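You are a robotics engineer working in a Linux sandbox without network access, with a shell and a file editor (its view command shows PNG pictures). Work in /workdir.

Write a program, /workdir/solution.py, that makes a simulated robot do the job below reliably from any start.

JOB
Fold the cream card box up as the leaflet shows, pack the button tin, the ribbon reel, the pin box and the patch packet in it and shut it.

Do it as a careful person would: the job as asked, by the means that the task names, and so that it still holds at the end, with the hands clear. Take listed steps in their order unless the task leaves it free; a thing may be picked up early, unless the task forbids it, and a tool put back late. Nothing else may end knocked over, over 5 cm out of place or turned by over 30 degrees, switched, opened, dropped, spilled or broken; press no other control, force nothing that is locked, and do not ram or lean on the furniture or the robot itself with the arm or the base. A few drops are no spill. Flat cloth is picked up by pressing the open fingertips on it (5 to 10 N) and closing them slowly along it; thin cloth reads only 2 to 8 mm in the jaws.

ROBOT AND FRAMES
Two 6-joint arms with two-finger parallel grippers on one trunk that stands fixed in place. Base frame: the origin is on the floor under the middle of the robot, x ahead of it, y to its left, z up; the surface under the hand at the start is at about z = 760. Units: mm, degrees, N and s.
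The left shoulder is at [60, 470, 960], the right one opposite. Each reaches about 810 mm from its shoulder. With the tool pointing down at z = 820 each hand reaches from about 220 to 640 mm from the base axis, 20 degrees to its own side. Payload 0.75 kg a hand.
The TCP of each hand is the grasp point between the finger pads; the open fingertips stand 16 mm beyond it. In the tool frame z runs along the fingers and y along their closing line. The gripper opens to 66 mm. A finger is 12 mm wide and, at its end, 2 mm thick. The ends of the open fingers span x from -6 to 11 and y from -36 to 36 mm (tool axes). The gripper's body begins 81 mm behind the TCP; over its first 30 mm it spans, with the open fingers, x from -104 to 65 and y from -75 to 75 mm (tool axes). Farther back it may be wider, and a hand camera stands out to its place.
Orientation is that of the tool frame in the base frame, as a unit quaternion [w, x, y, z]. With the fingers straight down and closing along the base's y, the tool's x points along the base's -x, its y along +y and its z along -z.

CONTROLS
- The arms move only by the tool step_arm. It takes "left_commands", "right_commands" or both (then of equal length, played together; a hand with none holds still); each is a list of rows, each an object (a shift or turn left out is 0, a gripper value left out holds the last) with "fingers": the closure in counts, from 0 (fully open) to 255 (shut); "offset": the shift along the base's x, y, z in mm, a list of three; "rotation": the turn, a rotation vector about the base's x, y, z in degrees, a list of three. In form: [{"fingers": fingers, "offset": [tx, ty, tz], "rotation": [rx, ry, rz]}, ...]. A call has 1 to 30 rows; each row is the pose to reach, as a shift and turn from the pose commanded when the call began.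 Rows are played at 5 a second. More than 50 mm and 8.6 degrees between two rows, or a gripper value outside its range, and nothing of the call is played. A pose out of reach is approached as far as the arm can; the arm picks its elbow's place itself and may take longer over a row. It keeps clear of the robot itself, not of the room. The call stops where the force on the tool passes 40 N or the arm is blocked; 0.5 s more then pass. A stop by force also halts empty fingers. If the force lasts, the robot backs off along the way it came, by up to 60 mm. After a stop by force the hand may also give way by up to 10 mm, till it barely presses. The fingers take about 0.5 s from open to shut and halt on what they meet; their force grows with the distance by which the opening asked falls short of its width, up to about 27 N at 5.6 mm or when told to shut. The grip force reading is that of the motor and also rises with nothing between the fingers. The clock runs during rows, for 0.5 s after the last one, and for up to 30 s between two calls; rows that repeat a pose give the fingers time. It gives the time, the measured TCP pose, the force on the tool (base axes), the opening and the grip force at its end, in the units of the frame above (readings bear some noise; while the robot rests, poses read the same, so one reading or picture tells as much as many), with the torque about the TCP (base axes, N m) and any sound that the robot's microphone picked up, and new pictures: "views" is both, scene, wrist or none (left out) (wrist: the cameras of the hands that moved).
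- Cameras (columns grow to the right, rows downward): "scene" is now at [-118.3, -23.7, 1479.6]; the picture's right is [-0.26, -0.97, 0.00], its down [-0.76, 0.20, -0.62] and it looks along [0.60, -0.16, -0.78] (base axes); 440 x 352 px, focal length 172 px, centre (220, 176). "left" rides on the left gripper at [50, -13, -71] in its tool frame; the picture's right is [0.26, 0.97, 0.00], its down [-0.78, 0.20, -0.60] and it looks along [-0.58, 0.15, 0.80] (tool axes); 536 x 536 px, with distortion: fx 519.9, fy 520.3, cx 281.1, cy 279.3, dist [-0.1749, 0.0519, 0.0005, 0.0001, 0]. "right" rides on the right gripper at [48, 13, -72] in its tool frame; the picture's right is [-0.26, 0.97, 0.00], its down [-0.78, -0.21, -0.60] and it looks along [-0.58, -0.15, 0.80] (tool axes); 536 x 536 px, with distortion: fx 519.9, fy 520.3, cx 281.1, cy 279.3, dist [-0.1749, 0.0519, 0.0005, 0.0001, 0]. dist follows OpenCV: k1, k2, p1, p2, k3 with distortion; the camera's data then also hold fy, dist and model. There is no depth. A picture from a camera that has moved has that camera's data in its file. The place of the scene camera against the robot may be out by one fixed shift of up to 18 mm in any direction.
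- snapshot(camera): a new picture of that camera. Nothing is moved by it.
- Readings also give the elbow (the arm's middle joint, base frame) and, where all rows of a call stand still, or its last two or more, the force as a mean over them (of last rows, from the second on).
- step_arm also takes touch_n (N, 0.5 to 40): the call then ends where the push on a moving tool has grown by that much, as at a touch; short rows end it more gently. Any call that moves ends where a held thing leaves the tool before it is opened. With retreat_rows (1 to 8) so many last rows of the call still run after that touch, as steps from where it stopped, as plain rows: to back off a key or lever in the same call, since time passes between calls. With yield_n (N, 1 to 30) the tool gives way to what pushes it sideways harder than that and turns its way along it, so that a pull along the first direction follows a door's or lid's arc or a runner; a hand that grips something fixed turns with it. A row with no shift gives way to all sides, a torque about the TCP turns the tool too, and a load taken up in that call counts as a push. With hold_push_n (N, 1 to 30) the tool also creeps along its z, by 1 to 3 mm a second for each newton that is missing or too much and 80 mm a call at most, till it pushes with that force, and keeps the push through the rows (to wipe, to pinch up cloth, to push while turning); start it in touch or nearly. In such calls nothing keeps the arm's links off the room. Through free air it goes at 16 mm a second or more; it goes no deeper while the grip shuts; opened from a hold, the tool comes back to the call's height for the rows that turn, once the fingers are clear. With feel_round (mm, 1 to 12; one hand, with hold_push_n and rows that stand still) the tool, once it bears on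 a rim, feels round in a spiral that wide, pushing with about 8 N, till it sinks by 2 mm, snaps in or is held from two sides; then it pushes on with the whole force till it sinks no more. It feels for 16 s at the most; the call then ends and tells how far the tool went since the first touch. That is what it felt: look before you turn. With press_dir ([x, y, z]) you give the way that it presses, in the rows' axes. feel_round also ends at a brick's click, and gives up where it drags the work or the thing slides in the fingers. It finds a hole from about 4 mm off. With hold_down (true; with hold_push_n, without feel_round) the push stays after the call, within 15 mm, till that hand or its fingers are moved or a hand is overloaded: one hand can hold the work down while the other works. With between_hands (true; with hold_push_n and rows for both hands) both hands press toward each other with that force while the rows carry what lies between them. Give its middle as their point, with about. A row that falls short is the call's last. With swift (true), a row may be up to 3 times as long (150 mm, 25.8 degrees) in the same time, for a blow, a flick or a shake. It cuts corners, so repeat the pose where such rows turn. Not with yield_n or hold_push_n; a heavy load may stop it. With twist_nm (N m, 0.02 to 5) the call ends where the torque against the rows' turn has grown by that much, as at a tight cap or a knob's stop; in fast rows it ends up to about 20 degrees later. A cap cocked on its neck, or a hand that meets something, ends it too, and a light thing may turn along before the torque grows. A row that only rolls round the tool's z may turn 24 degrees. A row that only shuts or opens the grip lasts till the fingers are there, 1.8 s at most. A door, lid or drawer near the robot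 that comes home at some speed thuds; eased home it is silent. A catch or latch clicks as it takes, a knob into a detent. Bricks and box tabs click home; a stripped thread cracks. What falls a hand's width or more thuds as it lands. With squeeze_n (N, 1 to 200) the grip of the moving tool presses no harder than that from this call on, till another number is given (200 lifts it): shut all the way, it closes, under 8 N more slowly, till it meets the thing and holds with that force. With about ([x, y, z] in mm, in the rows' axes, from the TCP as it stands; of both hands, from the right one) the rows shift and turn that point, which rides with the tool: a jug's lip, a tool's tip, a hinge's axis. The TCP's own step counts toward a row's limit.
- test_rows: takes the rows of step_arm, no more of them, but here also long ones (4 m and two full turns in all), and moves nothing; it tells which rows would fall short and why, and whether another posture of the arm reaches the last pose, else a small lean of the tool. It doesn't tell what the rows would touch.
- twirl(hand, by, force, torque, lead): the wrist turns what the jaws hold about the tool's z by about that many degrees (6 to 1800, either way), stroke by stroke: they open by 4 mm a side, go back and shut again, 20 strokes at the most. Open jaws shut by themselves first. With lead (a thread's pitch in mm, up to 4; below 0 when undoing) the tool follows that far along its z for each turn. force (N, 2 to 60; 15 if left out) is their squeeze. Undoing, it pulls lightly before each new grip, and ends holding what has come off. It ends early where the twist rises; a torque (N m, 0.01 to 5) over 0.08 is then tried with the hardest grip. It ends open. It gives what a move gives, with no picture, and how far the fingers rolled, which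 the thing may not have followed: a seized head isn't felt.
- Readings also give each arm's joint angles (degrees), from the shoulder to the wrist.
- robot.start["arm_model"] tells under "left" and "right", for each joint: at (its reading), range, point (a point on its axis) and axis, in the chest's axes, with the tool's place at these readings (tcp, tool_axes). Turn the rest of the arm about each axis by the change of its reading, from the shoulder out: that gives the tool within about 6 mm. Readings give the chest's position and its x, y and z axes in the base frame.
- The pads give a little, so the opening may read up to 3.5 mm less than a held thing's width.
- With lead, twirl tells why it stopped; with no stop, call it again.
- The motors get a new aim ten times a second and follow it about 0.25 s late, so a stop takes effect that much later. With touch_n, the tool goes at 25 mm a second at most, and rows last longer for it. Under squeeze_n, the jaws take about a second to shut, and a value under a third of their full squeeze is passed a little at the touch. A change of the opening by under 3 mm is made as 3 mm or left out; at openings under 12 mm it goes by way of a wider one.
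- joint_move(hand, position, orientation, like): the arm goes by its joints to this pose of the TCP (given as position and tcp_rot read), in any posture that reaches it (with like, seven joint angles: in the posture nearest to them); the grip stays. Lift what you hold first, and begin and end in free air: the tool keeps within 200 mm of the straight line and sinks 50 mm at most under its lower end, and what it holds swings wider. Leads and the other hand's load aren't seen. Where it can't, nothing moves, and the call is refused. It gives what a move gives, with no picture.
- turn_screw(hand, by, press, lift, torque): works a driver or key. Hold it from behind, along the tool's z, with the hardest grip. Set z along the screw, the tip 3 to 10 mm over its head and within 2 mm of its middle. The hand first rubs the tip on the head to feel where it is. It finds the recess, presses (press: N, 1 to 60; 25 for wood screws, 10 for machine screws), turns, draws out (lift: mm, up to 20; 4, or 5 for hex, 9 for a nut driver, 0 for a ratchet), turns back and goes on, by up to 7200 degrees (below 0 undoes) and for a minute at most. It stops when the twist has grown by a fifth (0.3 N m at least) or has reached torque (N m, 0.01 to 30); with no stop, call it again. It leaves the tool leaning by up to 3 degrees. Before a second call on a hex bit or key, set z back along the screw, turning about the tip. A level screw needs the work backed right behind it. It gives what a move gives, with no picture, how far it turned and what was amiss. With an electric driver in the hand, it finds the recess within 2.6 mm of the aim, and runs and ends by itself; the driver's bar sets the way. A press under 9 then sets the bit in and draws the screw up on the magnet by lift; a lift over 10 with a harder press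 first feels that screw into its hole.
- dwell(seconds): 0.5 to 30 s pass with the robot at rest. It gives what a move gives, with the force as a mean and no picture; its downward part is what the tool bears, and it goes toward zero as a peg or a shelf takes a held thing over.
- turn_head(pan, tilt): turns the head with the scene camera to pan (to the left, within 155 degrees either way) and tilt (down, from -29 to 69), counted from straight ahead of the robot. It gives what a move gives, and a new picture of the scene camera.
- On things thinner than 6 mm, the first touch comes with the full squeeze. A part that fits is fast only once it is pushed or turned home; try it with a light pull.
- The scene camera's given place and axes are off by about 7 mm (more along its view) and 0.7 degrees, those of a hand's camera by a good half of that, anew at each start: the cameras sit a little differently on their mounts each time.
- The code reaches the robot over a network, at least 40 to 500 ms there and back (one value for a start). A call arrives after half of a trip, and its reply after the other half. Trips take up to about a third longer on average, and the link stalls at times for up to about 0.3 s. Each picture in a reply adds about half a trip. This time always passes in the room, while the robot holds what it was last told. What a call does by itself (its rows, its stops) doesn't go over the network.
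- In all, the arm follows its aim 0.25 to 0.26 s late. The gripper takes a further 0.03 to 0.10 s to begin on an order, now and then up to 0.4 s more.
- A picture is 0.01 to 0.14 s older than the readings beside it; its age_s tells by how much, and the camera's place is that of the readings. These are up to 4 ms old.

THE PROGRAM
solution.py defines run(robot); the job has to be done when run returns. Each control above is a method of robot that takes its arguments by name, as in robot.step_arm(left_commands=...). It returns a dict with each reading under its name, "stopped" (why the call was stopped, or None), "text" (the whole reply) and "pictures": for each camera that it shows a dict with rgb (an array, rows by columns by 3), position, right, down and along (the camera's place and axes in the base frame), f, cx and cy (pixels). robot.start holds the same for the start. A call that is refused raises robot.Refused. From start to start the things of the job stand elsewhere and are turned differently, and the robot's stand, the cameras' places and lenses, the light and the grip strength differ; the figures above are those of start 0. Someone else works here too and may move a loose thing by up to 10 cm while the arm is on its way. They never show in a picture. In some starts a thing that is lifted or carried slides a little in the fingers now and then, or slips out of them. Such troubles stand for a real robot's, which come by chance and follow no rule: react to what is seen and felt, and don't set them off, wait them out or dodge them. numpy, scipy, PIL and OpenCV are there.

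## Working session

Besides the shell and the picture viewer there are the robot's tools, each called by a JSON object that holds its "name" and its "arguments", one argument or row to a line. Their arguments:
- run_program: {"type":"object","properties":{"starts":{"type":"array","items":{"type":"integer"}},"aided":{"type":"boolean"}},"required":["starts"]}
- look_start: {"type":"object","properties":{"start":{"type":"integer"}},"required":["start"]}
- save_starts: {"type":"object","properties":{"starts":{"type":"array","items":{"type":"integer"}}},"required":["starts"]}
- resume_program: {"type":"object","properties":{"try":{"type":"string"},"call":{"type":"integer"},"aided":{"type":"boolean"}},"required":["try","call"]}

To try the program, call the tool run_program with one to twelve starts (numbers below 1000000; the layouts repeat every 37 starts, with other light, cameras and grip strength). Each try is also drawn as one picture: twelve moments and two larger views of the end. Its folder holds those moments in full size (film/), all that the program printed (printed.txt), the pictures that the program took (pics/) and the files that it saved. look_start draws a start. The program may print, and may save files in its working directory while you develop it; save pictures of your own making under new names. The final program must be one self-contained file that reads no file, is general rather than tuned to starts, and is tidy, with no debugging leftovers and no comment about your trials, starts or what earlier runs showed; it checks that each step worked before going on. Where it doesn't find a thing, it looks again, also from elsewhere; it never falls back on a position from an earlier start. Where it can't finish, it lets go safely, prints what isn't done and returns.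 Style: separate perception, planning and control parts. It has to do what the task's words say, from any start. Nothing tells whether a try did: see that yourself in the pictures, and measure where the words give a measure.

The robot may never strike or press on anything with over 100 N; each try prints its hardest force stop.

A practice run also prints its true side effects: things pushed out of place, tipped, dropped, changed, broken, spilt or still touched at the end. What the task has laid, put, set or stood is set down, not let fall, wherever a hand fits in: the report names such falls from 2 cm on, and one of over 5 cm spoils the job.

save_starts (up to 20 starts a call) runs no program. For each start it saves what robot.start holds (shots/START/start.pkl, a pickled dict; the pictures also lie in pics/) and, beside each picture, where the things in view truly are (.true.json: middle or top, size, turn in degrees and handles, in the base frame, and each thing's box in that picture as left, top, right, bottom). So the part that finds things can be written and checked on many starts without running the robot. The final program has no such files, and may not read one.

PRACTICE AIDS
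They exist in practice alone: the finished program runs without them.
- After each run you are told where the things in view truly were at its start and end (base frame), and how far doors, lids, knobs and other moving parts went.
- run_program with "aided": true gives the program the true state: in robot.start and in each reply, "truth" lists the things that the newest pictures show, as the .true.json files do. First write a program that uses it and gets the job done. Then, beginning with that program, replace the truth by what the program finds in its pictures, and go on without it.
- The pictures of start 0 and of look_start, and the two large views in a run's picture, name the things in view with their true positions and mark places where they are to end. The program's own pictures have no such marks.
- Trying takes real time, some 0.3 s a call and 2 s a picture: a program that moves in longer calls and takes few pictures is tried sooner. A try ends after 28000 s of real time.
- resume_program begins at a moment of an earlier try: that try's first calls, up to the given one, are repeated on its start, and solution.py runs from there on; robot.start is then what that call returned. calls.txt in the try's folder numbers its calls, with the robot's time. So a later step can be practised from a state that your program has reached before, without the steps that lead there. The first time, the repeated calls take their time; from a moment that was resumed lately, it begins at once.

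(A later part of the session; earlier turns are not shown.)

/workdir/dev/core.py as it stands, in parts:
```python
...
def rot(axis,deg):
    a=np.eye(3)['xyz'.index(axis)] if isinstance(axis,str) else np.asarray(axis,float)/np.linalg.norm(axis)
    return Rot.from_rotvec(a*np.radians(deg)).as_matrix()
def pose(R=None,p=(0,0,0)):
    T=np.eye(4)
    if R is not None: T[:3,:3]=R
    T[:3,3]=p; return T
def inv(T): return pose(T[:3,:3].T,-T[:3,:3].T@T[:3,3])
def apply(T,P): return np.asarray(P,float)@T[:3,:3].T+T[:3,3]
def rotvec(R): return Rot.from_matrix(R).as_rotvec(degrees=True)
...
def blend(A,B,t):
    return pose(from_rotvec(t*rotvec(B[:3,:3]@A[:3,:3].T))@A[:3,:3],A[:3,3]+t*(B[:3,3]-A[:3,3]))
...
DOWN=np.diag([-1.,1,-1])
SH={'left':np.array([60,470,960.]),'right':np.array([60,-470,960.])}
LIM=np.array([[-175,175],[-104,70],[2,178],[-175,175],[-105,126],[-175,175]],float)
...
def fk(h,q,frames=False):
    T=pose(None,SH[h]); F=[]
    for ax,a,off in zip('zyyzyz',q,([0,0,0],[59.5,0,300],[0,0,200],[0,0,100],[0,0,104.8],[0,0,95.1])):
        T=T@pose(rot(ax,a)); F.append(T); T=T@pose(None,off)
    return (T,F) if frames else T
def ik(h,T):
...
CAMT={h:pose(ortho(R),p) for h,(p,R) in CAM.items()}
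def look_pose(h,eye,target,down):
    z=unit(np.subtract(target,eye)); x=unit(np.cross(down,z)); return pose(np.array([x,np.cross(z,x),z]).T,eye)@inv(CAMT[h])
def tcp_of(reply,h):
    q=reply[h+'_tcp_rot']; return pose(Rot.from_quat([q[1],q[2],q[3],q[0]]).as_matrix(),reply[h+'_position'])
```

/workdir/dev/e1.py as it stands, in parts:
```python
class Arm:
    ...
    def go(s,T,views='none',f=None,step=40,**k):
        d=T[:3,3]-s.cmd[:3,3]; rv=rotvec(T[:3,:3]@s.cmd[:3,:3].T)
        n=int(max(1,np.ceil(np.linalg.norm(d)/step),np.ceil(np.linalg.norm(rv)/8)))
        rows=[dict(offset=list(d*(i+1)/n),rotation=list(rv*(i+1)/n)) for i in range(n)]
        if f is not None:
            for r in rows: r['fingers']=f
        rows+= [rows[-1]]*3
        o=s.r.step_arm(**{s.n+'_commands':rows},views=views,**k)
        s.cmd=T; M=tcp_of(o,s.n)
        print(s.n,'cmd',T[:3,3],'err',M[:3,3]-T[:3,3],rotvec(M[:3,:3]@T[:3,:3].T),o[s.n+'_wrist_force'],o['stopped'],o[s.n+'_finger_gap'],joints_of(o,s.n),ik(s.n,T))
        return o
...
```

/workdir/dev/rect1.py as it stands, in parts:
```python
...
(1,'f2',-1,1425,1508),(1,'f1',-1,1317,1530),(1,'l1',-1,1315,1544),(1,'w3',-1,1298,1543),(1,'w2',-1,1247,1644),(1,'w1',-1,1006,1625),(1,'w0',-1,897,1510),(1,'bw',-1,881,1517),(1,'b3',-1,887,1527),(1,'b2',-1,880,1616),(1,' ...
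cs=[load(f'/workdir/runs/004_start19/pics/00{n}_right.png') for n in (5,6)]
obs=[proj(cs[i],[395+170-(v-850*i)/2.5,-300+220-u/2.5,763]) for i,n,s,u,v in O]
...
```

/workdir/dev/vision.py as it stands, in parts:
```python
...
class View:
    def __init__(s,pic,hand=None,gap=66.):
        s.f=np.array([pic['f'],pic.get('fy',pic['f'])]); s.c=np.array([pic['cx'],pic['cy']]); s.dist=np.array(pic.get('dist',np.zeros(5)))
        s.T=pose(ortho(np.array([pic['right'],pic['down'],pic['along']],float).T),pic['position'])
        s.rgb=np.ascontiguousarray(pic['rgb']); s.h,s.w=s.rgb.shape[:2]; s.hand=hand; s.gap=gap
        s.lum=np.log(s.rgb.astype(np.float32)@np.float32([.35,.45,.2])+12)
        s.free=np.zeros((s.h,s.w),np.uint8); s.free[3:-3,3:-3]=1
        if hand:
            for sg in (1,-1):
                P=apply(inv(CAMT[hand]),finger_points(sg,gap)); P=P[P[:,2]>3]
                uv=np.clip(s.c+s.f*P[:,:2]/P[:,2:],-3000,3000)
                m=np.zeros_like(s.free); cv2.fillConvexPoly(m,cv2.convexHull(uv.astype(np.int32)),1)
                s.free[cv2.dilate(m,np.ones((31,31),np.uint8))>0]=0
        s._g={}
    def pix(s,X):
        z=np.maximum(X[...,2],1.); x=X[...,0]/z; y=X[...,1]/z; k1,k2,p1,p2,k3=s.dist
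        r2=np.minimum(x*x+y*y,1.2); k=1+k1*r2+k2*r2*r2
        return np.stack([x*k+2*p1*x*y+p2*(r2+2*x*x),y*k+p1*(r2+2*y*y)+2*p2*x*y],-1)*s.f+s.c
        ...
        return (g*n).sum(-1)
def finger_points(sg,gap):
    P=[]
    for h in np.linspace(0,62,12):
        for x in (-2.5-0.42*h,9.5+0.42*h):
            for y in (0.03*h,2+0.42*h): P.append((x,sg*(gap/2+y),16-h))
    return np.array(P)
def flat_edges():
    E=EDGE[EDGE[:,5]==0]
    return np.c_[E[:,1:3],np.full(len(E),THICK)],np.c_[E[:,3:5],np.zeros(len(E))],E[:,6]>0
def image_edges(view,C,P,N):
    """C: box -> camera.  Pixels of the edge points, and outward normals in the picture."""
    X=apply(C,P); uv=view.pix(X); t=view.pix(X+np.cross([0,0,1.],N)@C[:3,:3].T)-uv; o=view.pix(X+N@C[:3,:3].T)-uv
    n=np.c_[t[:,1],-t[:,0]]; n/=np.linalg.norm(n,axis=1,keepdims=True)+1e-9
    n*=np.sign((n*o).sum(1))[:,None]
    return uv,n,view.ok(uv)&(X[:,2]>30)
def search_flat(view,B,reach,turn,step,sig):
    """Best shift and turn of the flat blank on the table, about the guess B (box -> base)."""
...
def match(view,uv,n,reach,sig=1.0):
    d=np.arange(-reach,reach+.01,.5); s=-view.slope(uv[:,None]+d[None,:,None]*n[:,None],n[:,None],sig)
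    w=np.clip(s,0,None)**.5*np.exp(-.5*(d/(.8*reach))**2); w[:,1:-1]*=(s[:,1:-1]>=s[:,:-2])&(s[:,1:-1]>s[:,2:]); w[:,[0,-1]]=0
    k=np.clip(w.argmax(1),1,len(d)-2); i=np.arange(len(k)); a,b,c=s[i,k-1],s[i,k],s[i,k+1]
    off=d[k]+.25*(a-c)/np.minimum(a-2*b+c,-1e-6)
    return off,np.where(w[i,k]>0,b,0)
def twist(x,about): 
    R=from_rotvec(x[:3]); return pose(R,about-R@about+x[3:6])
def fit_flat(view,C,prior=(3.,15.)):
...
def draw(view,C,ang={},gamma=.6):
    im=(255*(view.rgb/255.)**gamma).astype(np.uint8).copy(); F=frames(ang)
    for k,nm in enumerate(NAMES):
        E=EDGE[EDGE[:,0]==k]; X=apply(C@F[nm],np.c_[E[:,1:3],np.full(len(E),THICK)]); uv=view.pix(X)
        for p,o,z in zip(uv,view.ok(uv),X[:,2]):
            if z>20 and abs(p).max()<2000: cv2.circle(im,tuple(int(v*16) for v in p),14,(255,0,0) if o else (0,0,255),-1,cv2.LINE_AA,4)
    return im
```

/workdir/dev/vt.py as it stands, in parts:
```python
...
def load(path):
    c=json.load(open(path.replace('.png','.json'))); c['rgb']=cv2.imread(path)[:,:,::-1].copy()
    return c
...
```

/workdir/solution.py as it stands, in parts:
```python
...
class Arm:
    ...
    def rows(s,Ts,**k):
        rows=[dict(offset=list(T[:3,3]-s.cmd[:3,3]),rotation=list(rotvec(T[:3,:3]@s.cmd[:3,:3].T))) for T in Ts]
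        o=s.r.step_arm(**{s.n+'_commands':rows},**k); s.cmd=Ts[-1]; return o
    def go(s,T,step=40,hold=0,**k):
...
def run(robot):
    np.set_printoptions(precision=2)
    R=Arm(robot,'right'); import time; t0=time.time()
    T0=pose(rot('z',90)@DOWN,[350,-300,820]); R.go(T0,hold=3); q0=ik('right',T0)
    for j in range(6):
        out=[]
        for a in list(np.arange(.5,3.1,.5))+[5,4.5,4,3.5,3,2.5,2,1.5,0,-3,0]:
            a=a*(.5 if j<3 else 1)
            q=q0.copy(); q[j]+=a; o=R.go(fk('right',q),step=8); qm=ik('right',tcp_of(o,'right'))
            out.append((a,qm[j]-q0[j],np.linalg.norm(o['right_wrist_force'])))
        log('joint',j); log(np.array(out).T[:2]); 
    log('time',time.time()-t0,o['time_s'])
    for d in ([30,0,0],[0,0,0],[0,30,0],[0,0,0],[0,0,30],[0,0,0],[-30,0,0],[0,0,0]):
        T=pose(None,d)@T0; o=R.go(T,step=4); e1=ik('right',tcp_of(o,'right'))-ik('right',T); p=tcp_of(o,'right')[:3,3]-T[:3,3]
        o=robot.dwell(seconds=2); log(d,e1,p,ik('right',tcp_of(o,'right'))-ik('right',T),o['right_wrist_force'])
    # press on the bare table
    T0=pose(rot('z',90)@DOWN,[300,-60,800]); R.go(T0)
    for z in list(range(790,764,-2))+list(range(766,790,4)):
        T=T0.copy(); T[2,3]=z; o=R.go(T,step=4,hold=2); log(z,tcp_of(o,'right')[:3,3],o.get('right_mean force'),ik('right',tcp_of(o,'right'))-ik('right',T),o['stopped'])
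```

{"name": "run_program", "arguments": {
  "starts": [21]
}}

```text
start 21: the program ran to its end; ended at 203 s after 139 calls; force stops 0; side effects: none; picture: runs/007_start21/film.png
truly, at the start (base frame, mm): cream card box middle [445.0, -350.0, 761.0], turned 180.0 degrees; button tin middle [398.0, 31.0, 774.0], turned 96.0 degrees; cream card box inside top [445.0, -352.0, 763.0], turned 180.0 degrees; ribbon reel middle [475.0, 126.0, 774.0], turned 96.0 degrees; pin box middle [390.0, 117.0, 773.0], turned 96.0 degrees; patch packet middle [484.0, 40.0, 774.0], turned 96.0 degrees; wooden tray middle [437.0, 78.0, 766.0], turned 96.0 degrees; cream card box front wall middle [445.0, -233.0, 761.0], turned to -0.0 degrees (shut 90.0, open 0.0); cream card box wall top middle [445.0, -204.0, 761.0], turned to 0.0 degrees (shut 90.0, open 0.0); cream card box inner wall middle [445.0, -176.0, 761.0], turned to 0.0 degrees (shut 90.0, open 0.0); cream card box right front ear middle [323.0, -233.0, 761.0], turned to -0.0 degrees (shut 90.0, open 0.0); cream card box right side middle [323.0, -350.0, 761.0], turned to 0.0 degrees (shut 90.0, open 0.0); cream card box left front ear middle [567.0, -233.0, 761.0], turned to -0.0 degrees (shut 90.0, open 0.0); cream card box left side middle [567.0, -350.0, 761.0], turned to -0.0 degrees (shut 90.0, open 0.0); cream card box back wall middle [445.0, -468.0, 761.0], turned to -0.0 degrees (shut 90.0, open 0.0); cream card box right back ear middle [323.0, -467.0, 761.0], turned to 0.0 degrees (shut 90.0, open 0.0)
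truly, at the end (base frame, mm): cream card box middle [445.0, -350.0, 761.0], turned 180.0 degrees; button tin middle [398.0, 31.0, 774.0], turned 96.0 degrees; cream card box inside top [445.0, -352.0, 763.0], turned 180.0 degrees; ribbon reel middle [475.0, 126.0, 774.0], turned 96.0 degrees; pin box middle [390.0, 117.0, 773.0], turned 96.0 degrees; patch packet middle [484.0, 40.0, 774.0], turned 96.0 degrees; cream card box right front ear middle [323.0, -233.0, 761.0], turned to -0.0 degrees (shut 90.0, open 0.0); cream card box inner wall middle [445.0, -176.0, 761.0], turned to 0.0 degrees (shut 90.0, open 0.0); wooden tray middle [437.0, 78.0, 766.0], turned 96.0 degrees; cream card box front wall middle [445.0, -233.0, 761.0], turned to -0.0 degrees (shut 90.0, open 0.0); cream card box right side middle [323.0, -350.0, 761.0], turned to 0.0 degrees (shut 90.0, open 0.0); cream card box left front ear middle [567.0, -233.0, 761.0], turned to -0.0 degrees (shut 90.0, open 0.0); blue shorts middle [369.0, 341.0, 791.0], its own corners (two of the hem, then the upper outer ends) [[320.0, 357.0, 761.0], [362.0, 242.0, 761.0], [403.0, 290.0, 761.0], [400.0, 335.0, 761.0]], the middle of its top edge [462.0, 371.0, 765.0], 26% lying open; cream card box left side middle [567.0, -350.0, 761.0], turned to -0.0 degrees (shut 90.0, open 0.0); cream card box right back ear middle [323.0, -467.0, 761.0], turned to 0.0 degrees (shut 90.0, open 0.0); handwritten list middle [694.0, 77.0, 760.0], its own corners [[567.0, 92.0, 760.0], [638.0, -38.0, 760.0], [822.0, 63.0, 760.0], [751.0, 192.0, 760.0]], 100% lying open
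truly, parts that move: cream card box front wall turns from 90 (shut) to 0 (open) degrees: -0 at the start, -0 to -0 on the way, -0 at the end; cream card box wall top turns from 90 (shut) to 0 (open) degrees: 0 at the start, 0 to 0 on the way, 0 at the end; cream card box inner wall turns from 90 (shut) to 0 (open) degrees: 0 at the start, 0 to 0 on the way, 0 at the end; cream card box right front ear turns from 90 (shut) to 0 (open) degrees: -0 at the start, -0 to -0 on the way, -0 at the end; cream card box right side turns from 90 (shut) to 0 (open) degrees: 0 at the start, 0 to 0 on the way, 0 at the end; cream card box left front ear turns from 90 (shut) to 0 (open) degrees: -0 at the start, -0 to -0 on the way, -0 at the end; cream card box left side turns from 90 (shut) to 0 (open) degrees: -0 at the start, -0 to -0 on the way, -0 at the end; cream card box back wall turns from 90 (shut) to 0 (open) degrees: -0 at the start, -0 to -0 on the way, -0 at the end
```

```bash
cd /workdir; cat $(ls -d runs/* | tail -1)/log.txt
```

```text
joint 0
[[ 0.25  0.5   0.75  1.    1.25  1.5   2.5   2.25  2.    1.75  1.5   1.25  1.    0.75  0.   -1.5   0.  ]
 [-0.46 -0.37 -0.22 -0.01  0.35  0.58  1.66  1.66  1.64  1.36  1.15  0.76  0.66  0.39 -0.44 -1.97 -0.99]]
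joint 1
[[ 0.25  0.5   0.75  1.    1.25  1.5   2.5   2.25  2.    1.75  1.5   1.25  1.    0.75  0.   -1.5   0.  ]
 [-0.58 -0.3  -0.09  0.32  0.54  0.89  1.81  1.82  1.83  1.79  1.83  1.79  1.65  1.49  0.7  -0.78 -0.8 ]]
joint 2
[[ 0.25  0.5   0.75  1.    1.25  1.5   2.5   2.25  2.    1.75  1.5   1.25  1.    0.75  0.   -1.5   0.  ]
 [-0.09 -0.06  0.31  0.45  0.75  0.87  2.    2.02  2.02  1.69  1.52  1.52  1.11  0.85 -0.09 -1.56 -0.43]]
joint 3
[[ 0.5   1.    1.5   2.    2.5   3.    5.    4.5   4.    3.5   3.    2.5   2.    1.5   0.   -3.    0.  ]
 [ 2.1   2.1   2.88  2.89  3.91  3.92  6.42  6.01  5.13  5.13  4.45  4.25  3.53  3.26  1.72 -1.32  1.19]]
joint 4
[[ 0.5   1.    1.5   2.    2.5   3.    5.    4.5   4.    3.5   3.    2.5   2.    1.5   0.   -3.    0.  ]
 [ 1.69  2.28  2.97  2.97  3.56  4.15  5.96  6.26  5.63  5.3   4.72  4.26  3.76  3.09  1.48 -1.39  0.99]]
joint 5
[[ 0.5   1.    1.5   2.    2.5   3.    5.    4.5   4.    3.5   3.    2.5   2.    1.5   0.   -3.    0.  ]
 [-1.31 -0.84 -0.67 -0.15  0.83  1.06  3.3   2.69  2.44  1.75  1.74  0.82  0.54 -0.13 -1.72 -4.27 -2.06]]
time 78.25980639457703 126.3
[30, 0, 0] [-0.53 -0.3  -0.07  1.5   1.45 -1.71] [-3.6 -1.3  2.2] [-0.5  -0.32 -0.08  1.4   1.34 -1.61] [-2.4, -0.7, 0.0]
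[0, 0, 0] [-1.03  0.73 -0.69  1.45  1.8  -2.22] [-1.4 -3.6 -1.7] [-0.94  0.62 -0.53  1.34  1.62 -2.07] [2.0, 0.6, -1.2]
[0, 30, 0] [-0.85 -0.49  0.12  1.33  1.38 -1.94] [-2.7 -4.   2.6] [-0.83 -0.42 -0.01  1.33  1.45 -1.92] [-2.7, -1.1, 0.4]
[0, 0, 0] [-0.46  0.81 -0.75  1.47  1.78 -1.67] [-2.8 -0.5 -1.9] [-0.46  0.69 -0.62  1.36  1.63 -1.59] [1.9, 1.3, -1.6]
[0, 0, 30] [-0.63  0.78  0.13  1.42  1.19 -1.71] [-5.7 -3.1 -4.9] [-0.68  0.7   0.04  1.45  1.24 -1.79] [0.3, -0.1, -1.9]
[0, 0, 0] [-0.65 -0.36 -0.83  1.42  1.83 -1.82] [0.6 0.  5.2] [-0.67 -0.41 -0.61  1.43  1.67 -1.84] [0.2, -0.3, 1.5]
[-30, 0, 0] [-1.19  0.46 -0.63  1.5   1.83 -2.46] [-0.8 -3.9 -0.2] [-1.16  0.41 -0.58  1.5   1.83 -2.43] [1.5, 1.2, -2.1]
[0, 0, 0] [-0.41 -0.59  0.13  1.31  1.42 -1.34] [-4.3 -1.5  3. ] [-0.5  -0.58  0.09  1.51  1.38 -1.57] [-1.3, -1.2, -0.1]
790 [297.1 -63.7 792.4] [-1.19, -1.78, 0.95] [-0.35 -0.62  0.64  1.21  0.68 -1.36] None
788 [297.3 -62.8 790.4] [-0.59, -1.15, 1.05] [-0.3  -0.54  0.49  1.18  0.63 -1.31] None
786 [297.4 -62.8 788.9] [-0.53, -1.21, 1.2] [-0.31 -0.59  0.47  1.19  0.7  -1.32] None
784 [297.5 -62.9 787. ] [-1.0, -1.42, 0.91] [-0.33 -0.61  0.49  1.19  0.71 -1.18] None
782 [297.9 -62.6 784.6] [-0.66, -0.78, 1.0] [-0.35 -0.49  0.35  1.2   0.72 -1.21] None
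780 [298.  -62.9 783. ] [-0.7, -1.28, 1.34] [-0.38 -0.57  0.42  1.2   0.74 -1.25] None
778 [298.2 -62.3 780.6] [-0.53, -1.05, 0.99] [-0.35 -0.49  0.35  1.17  0.61 -1.21] None
776 [298.6 -61.7 779.9] [-0.39, -1.19, 4.58] [-0.39 -0.6   0.27  1.28  0.67 -1.31] None
774 [298.6 -61.7 779.8] [-1.21, -2.53, 8.12] [-0.39 -0.82  0.25  1.27  0.91 -1.47] None
772 [298.6 -61.4 779.7] [-1.65, -3.53, 12.23] [-0.37 -1.    0.15  1.27  1.19 -1.78] None
770 [298.7 -61.4 779.7] [-2.27, -4.44, 14.85] [-0.42 -1.3   0.27  1.38  1.24 -2.05] None
768 [298.7 -61.2 779.7] [-3.36, -5.57, 17.42] [-0.41 -1.51  0.2   1.38  1.51 -2.2 ] None
766 [298.5 -61.  779.5] [-4.54, -7.71, 20.3] [-0.36 -1.77  0.29  1.35  1.58 -2.3 ] None
766 [298.6 -60.9 779.5] [-4.5, -8.11, 20.91] [-0.37 -1.75  0.25  1.35  1.6  -2.46] None
770 [298.5 -60.9 779.6] [-3.99, -7.25, 17.93] [-0.36 -1.3   0.29  1.35  1.11 -2.45] None
774 [298.5 -61.1 779.7] [-1.52, -3.02, 10.63] [-0.39 -0.75  0.13  1.41  0.94 -2.36] None
778 [298.4 -61.4 779.8] [-0.47, -1.12, 4.56] [-0.4  -0.35  0.27  1.41  0.39 -1.72] None
782 [297.8 -63.  779.5] [0.18, 0.7, -0.28] [-0.43  0.07  0.46  1.37  0.14 -1.4 ] None
786 [296.9 -64.7 780. ] [0.19, 0.52, -1.1] [-0.45  0.49  0.48  1.4   0.29 -1.43] None
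```

```bash
cd /workdir; python3 -c "
import cv2, numpy as np,glob
fs=['runs/006_start19/pics/'+f for f in sorted(__import__('os').listdir('runs/006_start19/pics')) if f.endswith('right.png')]
ims=[cv2.imread(fs[2])]+[cv2.imread(f'runs/005_start19/pics/{n}_right.png') for n in ('024','022','020','017')]+[cv2.imread('runs/006_start21/pics/002_right.png')]
ims=[(255*(i/255.)**0.5).astype(np.uint8) for i in ims]
for im in ims:
    for u in range(0,536,50):
        for v in range(0,536,50): cv2.circle(im,(u,v),1,(0,0,255),-1)
cv2.imwrite('v/a.png',np.vstack([np.hstack(ims[:3]),np.hstack(ims[3:])]))
"
```

```text
(no output)
```

View /workdir/v/a.png

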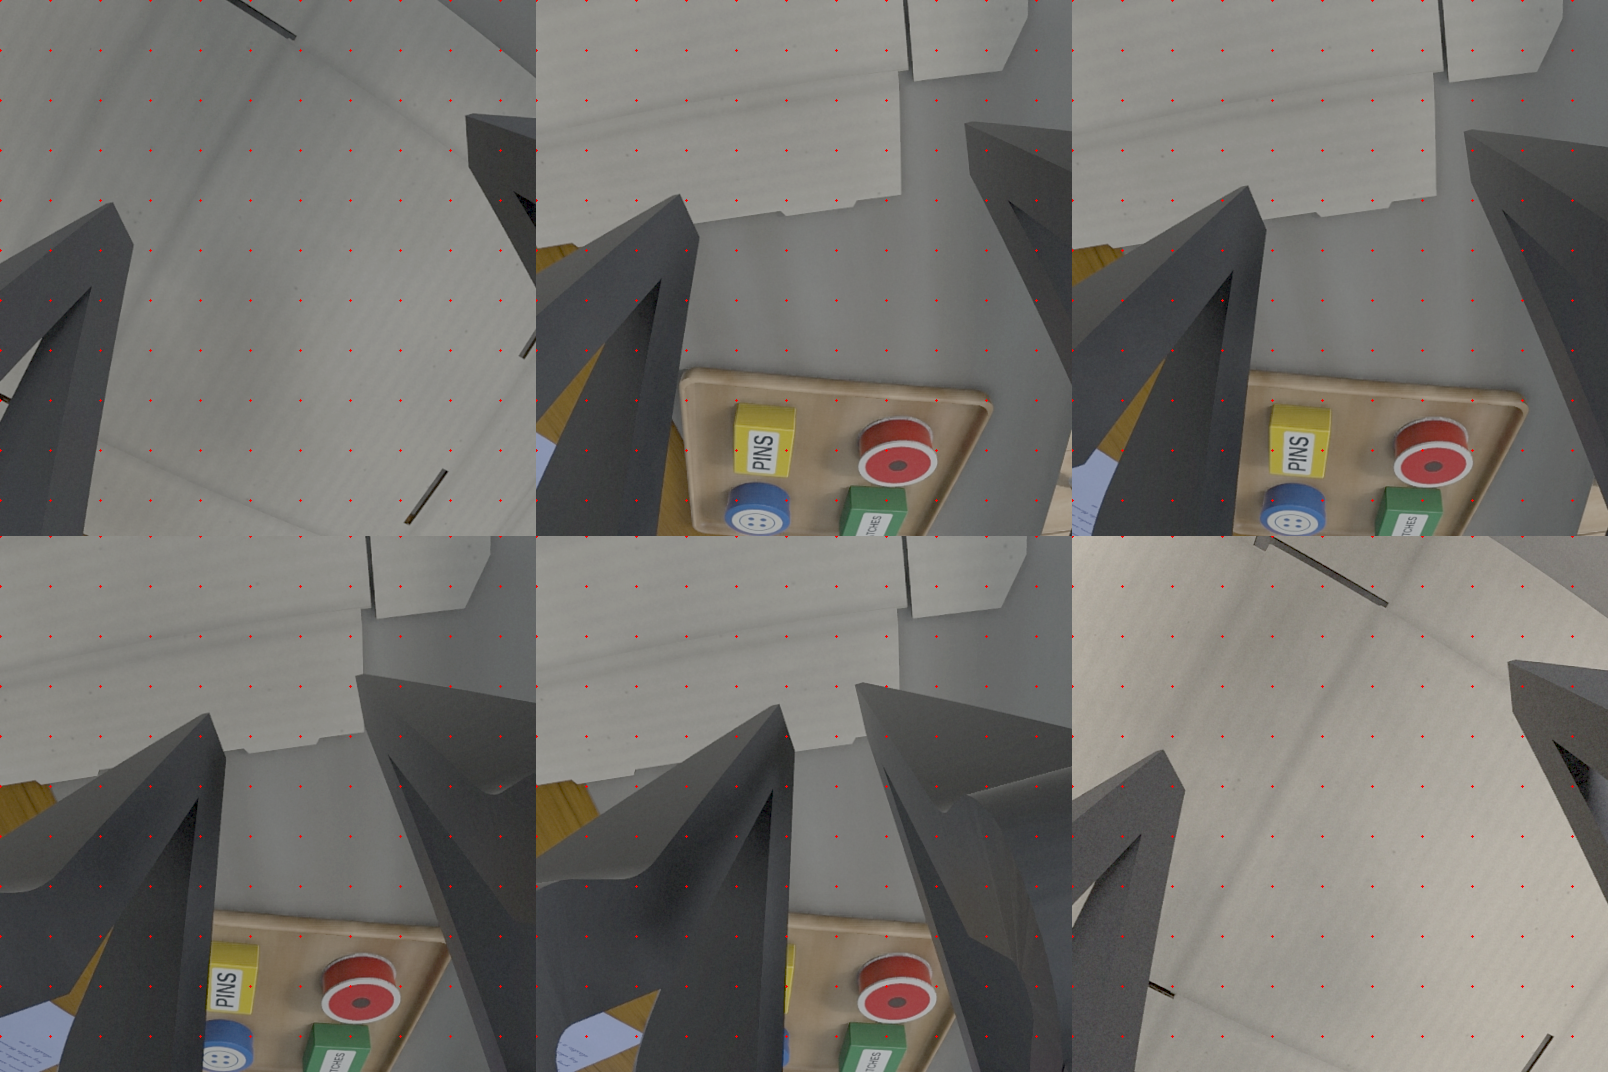

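```bash
cd /workdir; cat > dev/fing.py <<'EOF'
import pickle
exec(open('dev/core.py').read()); exec(open('dev/vision.py').read())
np.set_printoptions(precision=2)
s=pickle.load(open('shots/19/start.pkl','rb')); v=View(s['pictures']['right'])
M19=CAMT['right']@twist(np.array([0.29,-0.03,-0.05,-2.13,2.71,5.51]),np.zeros(3)); M21=CAMT['right']@twist(np.array([-0.33,0.2,0.07,2.24,-0.13,4.77]),np.zeros(3))
O=[(M19,66.1,(113,203),(133,244),(465,117),(469,166)),(M19,52.9,(144,194),(163,236),(428,125),(434,175)),(M19,40,(176,186),(194,229),(392,133),(399,183)),(M19,27,(209,177),(226,221),(356,141),(364,190)),(M21,66.1,(92,214),(113,254),(436,126),(440,175))]
def res(x):
    r=[]
    for M,g,*uv in O:
        P=[(x[0],-g/2-x[2]+x[4],x[3]),(x[1],-g/2-x[2]+x[4],x[3]),(x[0],g/2+x[2]+x[4],x[3]),(x[1],g/2+x[2]+x[4],x[3])]
        r+=list((v.pix(apply(inv(M),P))-uv).ravel())
    return np.array(r)
sol=least_squares(res,[9,-3,0,16,0]); print(sol.x); print(sol.fun.reshape(5,-1))
# edges of the finger: slopes per mm of height
L={'-x inner':[(66.1,-1,(83,536)),(66.1,1,(536,285)),(52.9,-1,(122,536)),(52.9,1,(536,387)),(40,-1,(161,536)),(40,1,(536,505)),(27,1,(500,536)),(27,-1,(200,536))],
   '+x outer':[(66.1,-1,(0,262)),(66.1,1,(536,119)),(52.9,1,(536,131)),(40,1,(536,148)),(27,1,(536,166)),(27,-1,(0,300)),(40,-1,(0,286)),(52.9,-1,(0,273))]}
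for n,ob in L.items():
    p0=np.array([sol.x[1],sol.x[2],sol.x[3]]) if n[0]=='-' else np.array([sol.x[0],sol.x[2]+1.3,sol.x[3]])
    def r2(x):
        return np.concatenate([v.pix(apply(inv(M19),(p0+x[2+i]*np.array([x[0],x[1],-1])+[0,g/2,0])*[1,sg,1]))-uv for i,(g,sg,uv) in enumerate(ob)])
    s2=least_squares(r2,np.r_[0,0,np.full(len(ob),20.)]); print(n,s2.x,np.abs(s2.fun).max())
EOF
python3 dev/fing.py
```

```text
[ 7.8  -1.96  0.14 16.67  0.13]
[[ 0.54 -0.43  0.85 -0.03 -0.87  0.   -0.88  0.68]
 [ 0.66  0.14  0.83  0.59 -0.57  0.   -0.71 -0.78]
 [ 0.19 -0.23  0.11  0.22 -0.52  0.06  0.18 -1.28]
 [ 0.    0.23 -0.47  0.67 -0.64  0.36  0.9  -0.63]
 [-1.68 -1.13 -1.37 -0.88  1.11  1.15  2.26  1.18]]
-x inner [-0.41  0.12 50.16 24.61 50.52 39.22 50.95 53.74 56.57 51.48] 2.128955409152013
+x outer [ 0.21  0.43 22.88 13.91 21.62 29.2  36.81 40.71 34.84 28.91] 1.0347812460464922
```

```bash
cd /workdir; python3 - <<'EOF'
s=open('dev/vision.py').read()
a=s.index('def finger_points'); b=s.index('def flat_edges')
s=s[:a]+'''def finger_points(sg,gap):
    return np.array([(x,sg*(gap/2+y),16.7-h) for h in np.linspace(0,62,12)
                     for x,y in ((-2-.41*h,.12*h),(7.8+.41*h,.12*h),(7.8+.25*h,1.3+.43*h),(-2-.25*h,1.3+.43*h))])
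'''+s[b:]
s=s.replace("def __init__(s,pic,hand=None,gap=66.):","def __init__(s,pic,hand=None,gap=66.,mount=None):")
s=s.replace("""P=apply(inv(CAMT[hand]),finger_points(sg,gap)); P=P[P[:,2]>3]
                uv=np.clip(s.c+s.f*P[:,:2]/P[:,2:],-3000,3000)""","""P=apply(inv(CAMT[hand] if mount is None else mount),finger_points(sg,gap)); P=P[P[:,2]>3]
                uv=np.clip(s.pix(P),-3000,3000)""")
s=s.replace("np.ones((31,31),np.uint8)","np.ones((61,61) if mount is None else (15,15),np.uint8)")
open('dev/vision.py','w').write(s)
EOF
cat > dev/control.py <<'EOF'
TABLE=760.
TIP=np.array([2.9,0,16.7])
DEAD=np.array([.27,.70,.27,.25,.3,.3])
STIFF=np.array([1.,1.,1.,1.,1.,1.])
def counts(gap): return float(np.clip((65.9-gap)/.2595,0,255)) if gap>0 else 255.
def jacobian(h,q,point):
    _,F=fk(h,q,True); A=[F[j][:3,'xyz'.index('zyyzyz'[j])] for j in range(6)]
    return np.array([np.r_[np.cross(a,point-f[:3,3]),a] for a,f in zip(A,F)]).T
class Hand:
    def __init__(s,robot,name):
        s.robot=robot; s.name=name; s.cal=np.zeros(18); s.cmd=tcp_of(robot.start,name); s.lag=np.zeros(6)
        s.reply=robot.start; s.aim=s.now(); s.gap=66.; s.calibrated=False
    def base(s,cal=None): return twist((s.cal if cal is None else cal)[12:],SH[s.name])
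    def mount(s,cal=None): return CAMT[s.name]@twist((s.cal if cal is None else cal)[6:12],np.zeros(3))
    def true(s,q,cal=None): return s.base(cal)@fk(s.name,q+(s.cal if cal is None else cal)[:6])
    def joints(s,T):
        q=ik(s.name,inv(s.base())@T); return None if q is None else q-s.cal[:6]
    def reaches(s,T,margin=3.):
        q=s.joints(T); return q is not None and bool(np.all((q>LIM[:,0]+margin)&(q<LIM[:,1]-margin))) and q[2]>22 and q[4]>12
    def read(s): return ik(s.name,tcp_of(s.reply,s.name))
    def now(s): return s.true(s.read())
    def opening(s): return s.reply[s.name+'_finger_gap']
    def force(s): return np.array(s.reply.get(s.name+'_mean force',s.reply[s.name+'_wrist_force']))
    def send(s,Ts,gaps,**opt):
        for k in range(0,len(Ts),30):
            rows=[dict(offset=[float(v) for v in T[:3,3]-s.cmd[:3,3]],rotation=[float(v) for v in rotvec(T[:3,:3]@s.cmd[:3,:3].T)],fingers=counts(g)) for T,g in zip(Ts[k:k+30],gaps[k:k+30])]
            s.reply=s.robot.step_arm(**{s.name+'_commands':rows},**opt); s.cmd=Ts[k:k+30][-1]
            trace(s)
            if s.reply['stopped']: log('STOP',s.reply['stopped']); return False
        return True
    def follow(s,path,speed=6.,gap=None,hold=0,**opt):
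        """path: true poses, or (pose, gap) pairs."""
        Ts=[]; gaps=[]; q=s.joints(s.aim)
        if gap is not None: s.gap=gap
        for w in path:
            T,g=w if isinstance(w,tuple) else (w,s.gap)
            n=int(max(1,np.ceil(np.linalg.norm(T[:3,3]-s.aim[:3,3])/speed),np.ceil(np.linalg.norm(rotvec(T[:3,:3]@s.aim[:3,:3].T))/min(7.,speed*.6))))
            for i in range(1,n+1):
                q1=s.joints(blend(s.aim,T,i/n)); s.lag=np.clip(s.lag+8*(q1-q),-DEAD,DEAD); q=q1
                Ts.append(fk(s.name,q+s.lag)); gaps.append(s.gap+(g-s.gap)*i/n)
            s.aim=T; s.gap=g
        return s.send(Ts+Ts[-1:]*hold,gaps+gaps[-1:]*hold,**opt)
    def go(s,T,speed=35.,**k): return s.follow([T],speed,**k)
    def sync(s):
        q=ik(s.name,s.cmd); E=[]
        for sg in (1,-1):
            s.send([fk(s.name,q+sg*DEAD*k) for k in (1,2,3,3,2.5,2,1.5,1,.6,.3,0,0)],[s.gap]*12); E.append(s.read())
        s.cmd=fk(s.name,np.mean(E,0)); log('sync',np.mean(E,0)-q,(E[0]-E[1])/2); s.aim=s.now(); s.lag=DEAD.copy()
    def settle(s,tol=.6):
        for _ in range(3):
            e=s.joints(s.aim)-s.read()
            if np.linalg.norm(apply(s.now(),TIP)-apply(s.aim,TIP))<tol: break
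            s.send([fk(s.name,ik(s.name,s.cmd)+e)]*2,[s.gap]*2)
    def look(s):
        r=s.robot.snapshot(camera=s.name); s.shot=r
        v=View(r['pictures'][s.name],s.name,s.opening(),s.mount() if s.calibrated else None); v.q=s.read(); v.T=s.true(v.q)@s.mount(); return v
def flat_pose(b): return pose(rot('z',b[2]),[b[0],b[1],TABLE])
def flat_params(B): return np.array([B[0,3],B[1,3],np.degrees(np.arctan2(B[1,0],B[0,0]))])
CAL_SD=np.array([1.5,.5,.5,3,1.5,3, .4,.4,.4,3,3,4, .3,.3,.3,1,1,1])
def bundle(hand,obs,b,free_box=True):
    def res(x):
        B=flat_pose(x[18:] if free_box else b); r=[]
        for v,P,tgt,n in obs:
            r.append(((v.pix(apply(inv(hand.true(v.q,x[:18])@hand.mount(x[:18]))@B,P))-tgt)*n).sum(1)*np.sqrt(25/len(P))/.5)
        return np.concatenate(r+[x[:18]/CAL_SD,(x[18:]-b)/[30,30,5]])
    sol=least_squares(res,np.r_[hand.cal,b],x_scale=np.r_[CAL_SD,3,3,1]); hand.cal=sol.x[:18]
    return sol.x[18:] if free_box else b,np.sqrt(np.mean(sol.fun[:-21]**2))
def observe_flat(hand,B,first):
    v=hand.look(); B1,_=search_flat(v,B,*((56,9,4,4.) if first else (12,3,3,3.)))
    got=fit_flat(v,inv(v.T)@B1)
    if got is None: return None
    C,info=got; log('view',info['inl'],info['n'],'%.2f'%info['rms']); snap(draw(v,C),'cal')
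    if info['inl']<.75*info['n']: return None
    P,N,_=flat_edges(); uv,n,ok=image_edges(v,C,P,N); off,st=match(v,uv,n,2); g=ok&(st>.04)&(abs(off)<1)
    return v,P[g],(uv+off[:,None]*n)[g],n[g]
def view_pose(hand,B,yaw,tx,ty,target,dist):
    R=B[:3,:3]@rot('x',tx)@rot('y',ty)@rot('z',yaw)@DOWN@hand.mount()[:3,:3]
    return pose(R,apply(B,[*target,0])-R[:,2]*dist)@inv(hand.mount())
def calibrate(hand,B):
    obs=[]; b=flat_params(B)
    for k,(yaw,tx,ty,tgt,d) in enumerate([(15,0,25,(20,-10),400),(15,0,25,(20,-200),380),(-40,-25,0,(0,-150),300),(-70,-10,-15,(-20,-60),320),(-20,20,10,(0,50),280),(50,-20,30,(0,60),280),(100,-30,0,(0,40),330),(100,15,-10,(0,80),260)]):
        T=view_pose(hand,flat_pose(b),yaw,tx,ty,tgt,d)
        if not hand.reaches(T): log('skip',k); continue
        hand.aim=hand.true(ik(hand.name,hand.cmd)-hand.lag); hand.go(T,hold=2)
        if k==0: hand.sync()
        o=observe_flat(hand,flat_pose(b),len(obs)<2)
        if o: obs.append(o); b,rms=bundle(hand,obs,b); log(b,'%.2f'%rms,hand.cal)
    hand.calibrated=True; hand.aim=hand.true(ik(hand.name,hand.cmd)-hand.lag)
    return flat_pose(b)
def tip_pose(R,tip,y=0.):
    """Pose of the hand whose fingertip point (y along the closing line) is at tip."""
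    return pose(R,np.asarray(tip,float)-R@(TIP+[0,y,0]))
EOF
cat > dev/devtools.py <<'EOF'
import pickle,os
LOG=open('log.txt','w'); TRACE=[]; NS=[0]
def log(*a): print(*a,file=LOG,flush=True)
def snap(im,tag):
    NS[0]+=1; cv2.imwrite('d%03d_%s.jpg'%(NS[0],tag),im[:,:,::-1],[1,92])
def trace(h):
    r=h.reply; TRACE.append(dict(h=h.name,cmd=h.cmd,M=tcp_of(r,h.name),F=r[h.name+'_wrist_force'],mom=r[h.name+'_moment'],t=r['time_s']))
SHORT={'left side':'side+','right side':'side-','left front ear':'fear+','right front ear':'fear-','left back ear':'bear+','right back ear':'bear-','front wall':'front','wall top':'top','inner wall':'inner','back wall':'back','lid':'lid','left lid wing':'wing+','right lid wing':'wing-','lid flap':'flap'}
def truth(r):
    out={}
    for t in r.get('truth',[]):
        n=t['name'].replace('cream card box ','')
        if n in SHORT: out[SHORT[n]]=t['now']
        if n=='cream card box': out['box']=(t['centre'],round((t['yaw'])%360-180,1),t['tilt'])
    return out
def true_box(robot):
    b=[t for t in robot.start['truth'] if t['name']=='cream card box'][0]
    return pose(rot('z',b['yaw']-180),[*b['centre'][:2],760])
def report(h,tag,B,cams=('left',)):
    T={}
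    for c in cams:
        r=h.robot.snapshot(camera=c); T.update(truth(r)); snap((255*(r['pictures'][c]['rgb']/255.)**.6).astype(np.uint8),tag+'_'+c)
    log(tag,'tip',apply(inv(B)@h.now(),TIP),'aim',apply(inv(B)@h.aim,TIP),'F',h.force(),'gap',h.opening(),'grip',h.reply[h.name+'_grasp_force'],{k:v for k,v in T.items() if v!=0})
def save(name,obj): pickle.dump(obj,open(name+'.pkl','wb'))
EOF
cat > dev/e4.py <<'EOF'
def run(robot):
    R=Hand(robot,'right'); L=Hand(robot,'left')
    B=calibrate(R,true_box(robot)); save('cal',(R.cal,B))
    L.go(look_pose('left',apply(B,[-90,330,130]),apply(B,[-110,0,10]),[0,0,1]))
    # near side: tool y points to -x of the box (outwards)
    R0=B[:3,:3]@rot('z',90)@DOWN
    tilt=lambda a: B[:3,:3]@rot('y',a)@rot('z',90)@DOWN
    inner=np.array([-96.5+7,0,3.])
    def P(a,g,dz=0,dx=0): return (tip_pose(tilt(a),apply(B,inner+[dx,0,dz]),-g/2),g)
    R.follow([P(-2.6,66,60)],30); R.follow([P(-2.6,66,8)],8); R.settle(); report(R,'above',B,('left','right'))
    for dz in (3,1,0,-1,-2,-3):
        R.follow([P(-2.6,66,dz)],1,hold=2); report(R,'dz%d'%dz,B,())
    R.follow([P(-2.6,60,-3)],1,hold=3); report(R,'g60',B,('left','right'))
    R.follow([P(-2.6,56,-3)],1,hold=3); report(R,'g56',B,('left','right'))
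    for a in (2,6,12,20,28):
        R.follow([P(a,56,-3)],2,hold=2); report(R,'a%d'%a,B,('left',))
    R.follow([P(28,66,-3)],2,hold=2); report(R,'open',B,('left',))
    R.follow([P(28,66,60)],10,hold=2); report(R,'up',B,('left',))
    save('trace',TRACE)
EOF
cat > dev/b.sh <<'EOF'
#!/bin/bash
cd /workdir; cat dev/core.py dev/devtools.py dev/vision.py dev/control.py "$@" > solution.py; python3 -m py_compile solution.py
EOF
cat > dev/m.py <<'EOF'
import sys,glob,cv2,numpy as np,os
# montage: m.py run pattern cols size [crop x0 y0 x1 y1]
run=sys.argv[1]
if run=='last': run=sorted(glob.glob('/workdir/runs/*'))[-1]
else: run=glob.glob('/workdir/runs/'+run+'*')[0]
fs=sorted(sum([glob.glob(run+'/'+p) for p in sys.argv[2].split(',')],[])); cols=int(sys.argv[3]); sz=int(sys.argv[4]); ims=[]
for f in fs:
    im=cv2.imread(f)
    if im.shape[0]==536: im=cv2.rotate(im,cv2.ROTATE_180)
    if len(sys.argv)>5: x0,y0,x1,y1=map(int,sys.argv[5:9]); im=im[y0:y1,x0:x1]
    h0=ims[0].shape[0] if ims else int(sz*im.shape[0]/im.shape[1])
    im=cv2.resize(im,(sz,h0),interpolation=cv2.INTER_AREA if sz<im.shape[1] else cv2.INTER_CUBIC)
    cv2.putText(im,os.path.basename(f)[:-4],(3,14),0,.5,(0,255,255),1,cv2.LINE_AA); ims.append(im)
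while len(ims)%cols: ims.append(ims[0]*0)
cv2.imwrite('/workdir/v/a.png',np.vstack([np.hstack(ims[i:i+cols]) for i in range(0,len(ims),cols)]))
EOF
chmod +x dev/b.sh; dev/b.sh dev/e4.py
```

```text
(no output)
```

{"name": "run_program", "arguments": {
  "starts": [19],
  "aided": true
}}

```text
start 19: the program ran to its end; ended at 73 s after 52 calls; force stops 0; side effects: none; picture: runs/008_start19/film.png
truly, at the start (base frame, mm): cream card box middle [395.0, -300.0, 761.0], turned 180.0 degrees; button tin middle [425.0, 136.0, 774.0], turned -106.0 degrees; cream card box inside top [395.0, -302.0, 763.0], turned 180.0 degrees; ribbon reel middle [319.0, 77.0, 774.0], turned -106.0 degrees; pin box middle [402.0, 53.0, 773.0], turned -106.0 degrees; patch packet middle [342.0, 160.0, 774.0], turned -106.0 degrees; cream card box left side middle [517.0, -300.0, 761.0], turned to -0.0 degrees (shut 90.0, open 0.0); cream card box front wall middle [395.0, -183.0, 761.0], turned to -0.0 degrees (shut 90.0, open 0.0); cream card box back wall middle [395.0, -418.0, 761.0], turned to -0.0 degrees (shut 90.0, open 0.0); cream card box left front ear middle [517.0, -183.0, 761.0], turned to -0.0 degrees (shut 90.0, open 0.0); cream card box wall top middle [395.0, -154.0, 761.0], turned to 0.0 degrees (shut 90.0, open 0.0); cream card box left back ear middle [517.0, -417.0, 761.0], turned to 0.0 degrees (shut 90.0, open 0.0); cream card box right side middle [273.0, -300.0, 761.0], turned to 0.0 degrees (shut 90.0, open 0.0); leaflet middle [673.0, -370.0, 893.0], turned -97.0 degrees; cream card box inner wall middle [395.0, -126.0, 761.0], turned to 0.0 degrees (shut 90.0, open 0.0); wooden tray middle [372.0, 107.0, 766.0], turned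 -106.0 degrees
truly, at the end (base frame, mm): cream card box middle [397.0, -299.0, 762.0], turned 180.0 degrees; button tin middle [425.0, 136.0, 774.0], turned -106.0 degrees; cream card box inside top [397.0, -301.0, 763.0], turned 180.0 degrees; ribbon reel middle [319.0, 77.0, 774.0], turned -106.0 degrees; pin box middle [402.0, 53.0, 773.0], turned -106.0 degrees; patch packet middle [342.0, 160.0, 774.0], turned -106.0 degrees; cream card box right side middle [275.0, -299.0, 762.0], turned to 0.0 degrees (shut 90.0, open 0.0); cream card box inner wall middle [397.0, -125.0, 762.0], turned to -0.0 degrees (shut 90.0, open 0.0); cream card box right back ear middle [274.0, -416.0, 762.0], turned to 0.0 degrees (shut 90.0, open 0.0); cream card box right front ear middle [275.0, -181.0, 762.0], turned to 0.0 degrees (shut 90.0, open 0.0); cream card box wall top middle [397.0, -153.0, 762.0], turned to -0.0 degrees (shut 90.0, open 0.0); cream card box front wall middle [397.0, -182.0, 762.0], turned to 0.0 degrees (shut 90.0, open 0.0); cream card box back wall middle [396.0, -417.0, 762.0], turned to 0.0 degrees (shut 90.0, open 0.0); wooden tray middle [372.0, 107.0, 766.0], turned -106.0 degrees; cream card box right lid wing middle [284.0, -532.0, 762.0], turned to 0.0 degrees (shut 90.0, open 0.0); cream card box left side middle [519.0, -300.0, 761.0], turned to -0.0 degrees (shut 90.0, open 0.0)
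truly, parts that move: cream card box left side turns from 90 (shut) to 0 (open) degrees: -0 at the start, -0 to -0 on the way, -0 at the end; cream card box front wall turns from 90 (shut) to 0 (open) degrees: -0 at the start, -0 to -0 on the way, 0 at the end; cream card box back wall turns from 90 (shut) to 0 (open) degrees: -0 at the start, -0 to -0 on the way, 0 at the end; cream card box left front ear turns from 90 (shut) to 0 (open) degrees: -0 at the start, -0 to -0 on the way, -0 at the end; cream card box wall top turns from 90 (shut) to 0 (open) degrees: 0 at the start, 0 to 0 on the way, -0 at the end; cream card box left back ear turns from 90 (shut) to 0 (open) degrees: 0 at the start, 0 to 0 on the way, 0 at the end; cream card box right side turns from 90 (shut) to 0 (open) degrees: 0 at the start, 0 to 0 on the way, 0 at the end; cream card box inner wall turns from 90 (shut) to 0 (open) degrees: 0 at the start, 0 to 0 on the way, -0 at the end
```

```bash
cd /workdir; cat $(ls -d runs/* | tail -1)/log.txt; python3 dev/m.py last 'd*_left.jpg' 4 400 70 100 470 430
```

```text
sync [-0.2  0.5 -0.6  0.3  0.4  0.4] [0.2 0.5 0.4 0.2 0.1 0.1]
view 232 233 0.27
[ 397.6 -298.6   -2.8] 0.17 [ 0.3  0.2  0.1 -0.5 -1.6 -1.9 -0.1  0.  -0.  -0.1 -0.5  3.5 -0.   0.1  0.  -0.  -0.  -0.2]
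view 199 201 0.27
[ 397.6 -304.6   -0.8] 0.20 [-0.1  0.1 -0.1 -1.8 -1.1 -4.3  0.2  0.2  0.1 -0.2 -0.9  3.5 -0.2  0.3 -0.   0.   0.  -0.2]
view 152 154 0.27
[ 400.3 -305.1   -0.5] 0.21 [-0.  -0.2 -0.  -1.6 -1.1 -4.5  0.3  0.  -0.  -1.8  3.7  5.1 -0.2  0.3 -0.  -0.   0.   0.1]
view 205 211 0.30
[ 400.3 -304.8   -0.5] 0.22 [-0.  -0.5  0.1 -1.6 -1.  -4.4  0.2 -0.  -0.1 -1.   3.5  5.3 -0.2  0.5 -0.   0.  -0.  -0.6]
view 137 139 0.35
[ 400.3 -304.5   -0.6] 0.26 [-0.  -0.4  0.  -1.6 -1.  -4.4  0.2 -0.  -0.1 -1.   3.3  5.3 -0.1  0.5 -0.  -0.  -0.  -0.2]
view 106 107 0.34
[ 399.7 -304.2   -0.5] 0.30 [-0.  -0.3 -0.1 -1.6 -0.9 -4.5  0.2  0.1 -0.  -2.2  2.7  5.6 -0.1  0.5 -0.   0.  -0.  -0.4]
view 194 204 0.38
[ 399.6 -304.2   -0.5] 0.32 [-0.  -0.2 -0.  -1.6 -0.9 -4.5  0.2  0.  -0.1 -1.9  2.7  5.6 -0.1  0.3 -0.   0.  -0.  -0.2]
view 94 98 0.40
[ 399.6 -304.1   -0.5] 0.35 [-0.  -0.3 -0.1 -1.5 -0.9 -4.5  0.2  0.  -0.  -2.3  2.5  5.9 -0.1  0.3 -0.   0.  -0.  -0.4]
above tip [-120.4    2.7    9.2] aim [-122.5   -0.     9.5] F [0.6 0.8 0.2] gap 66.1 grip 0.1 {'box': ([395.0, -300.0, 761.0], 0.0, 0)}
dz3 tip [-127.7   -2.9    5.7] aim [-122.5   -0.     4.5] F [0.4 0.8 0.5] gap 66.1 grip 0.0 {}
dz1 tip [-126.8   -2.3    4.3] aim [-122.5   -0.     2.5] F [0.1 0.5 1.2] gap 66.1 grip 0.1 {}
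dz0 tip [-126.9   -2.6    3.5] aim [-122.5   -0.     1.5] F [0.7 0.1 1.4] gap 66.1 grip 0.1 {}
dz-1 tip [-126.8   -2.3    2.6] aim [-122.5   -0.     0.5] F [0.1 0.2 1.4] gap 66.1 grip 0.0 {}
dz-2 tip [-127.    -2.4    2.1] aim [-122.5   -0.    -0.5] F [0.6 0.5 1.2] gap 66.1 grip 0.0 {}
dz-3 tip [-127.1   -2.5    1. ] aim [-122.5   -0.    -1.5] F [0.3 0.5 1.6] gap 66.1 grip 0.2 {}
g60 tip [-126.    -2.9    1. ] aim [-119.5   -0.    -1.4] F [-5.4 -2.2  9.2] gap 61.4 grip 0.0 {'box': ([394.0, -300.0, 761.0], 0.0, 0)}
g56 tip [-123.3   -2.4    1.4] aim [-117.5    0.    -1.3] F [-4.5 -1.9  8.3] gap 54.7 grip 0.0 {'box': ([394.0, -300.0, 761.0], 0.0, 0)}
a2 tip [-123.3   -2.6    3.8] aim [-117.5   -0.     1. ] F [-3.2 -1.   4.6] gap 54.9 grip 0.0 {'box': ([394.0, -300.0, 761.0], 0.0, 0)}
a6 tip [-123.    -2.3    5.7] aim [-117.3   -0.     2.9] F [-4.1 -1.4  8.5] gap 54.5 grip 0.0 {'box': ([394.0, -300.0, 761.0], 0.0, 0)}
a12 tip [-122.6   -2.4    8.6] aim [-116.9   -0.     5.8] F [-2.9 -1.1  5.7] gap 54.7 grip 0.1 {'box': ([394.0, -300.0, 761.0], 0.0, 0)}
a20 tip [-121.5   -1.9   12.7] aim [-115.8   -0.     9.6] F [-2.7 -1.6  5.4] gap 54.7 grip 0.0 {'box': ([394.0, -300.0, 761.0], 0.0, 0)}
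a28 tip [-119.5   -2.    16.4] aim [-114.2   -0.    13.1] F [-2.5 -1.5  7. ] gap 54.5 grip 0.1 {'box': ([394.0, -300.0, 761.0], 0.0, 0)}
open tip [-121.    -0.3   19.1] aim [-118.6    0.    15.5] F [2.9 1.1 0.7] gap 65.5 grip 0.1 {'box': ([397.0, -299.0, 761.0], 0.0, 0)}
up tip [-123.4   -2.    80.7] aim [-118.6    0.    78.5] F [-0.4 -0.6 -2. ] gap 65.5 grip 0.0 {'box': ([397.0, -299.0, 762.0], 0.0, 0)}
```

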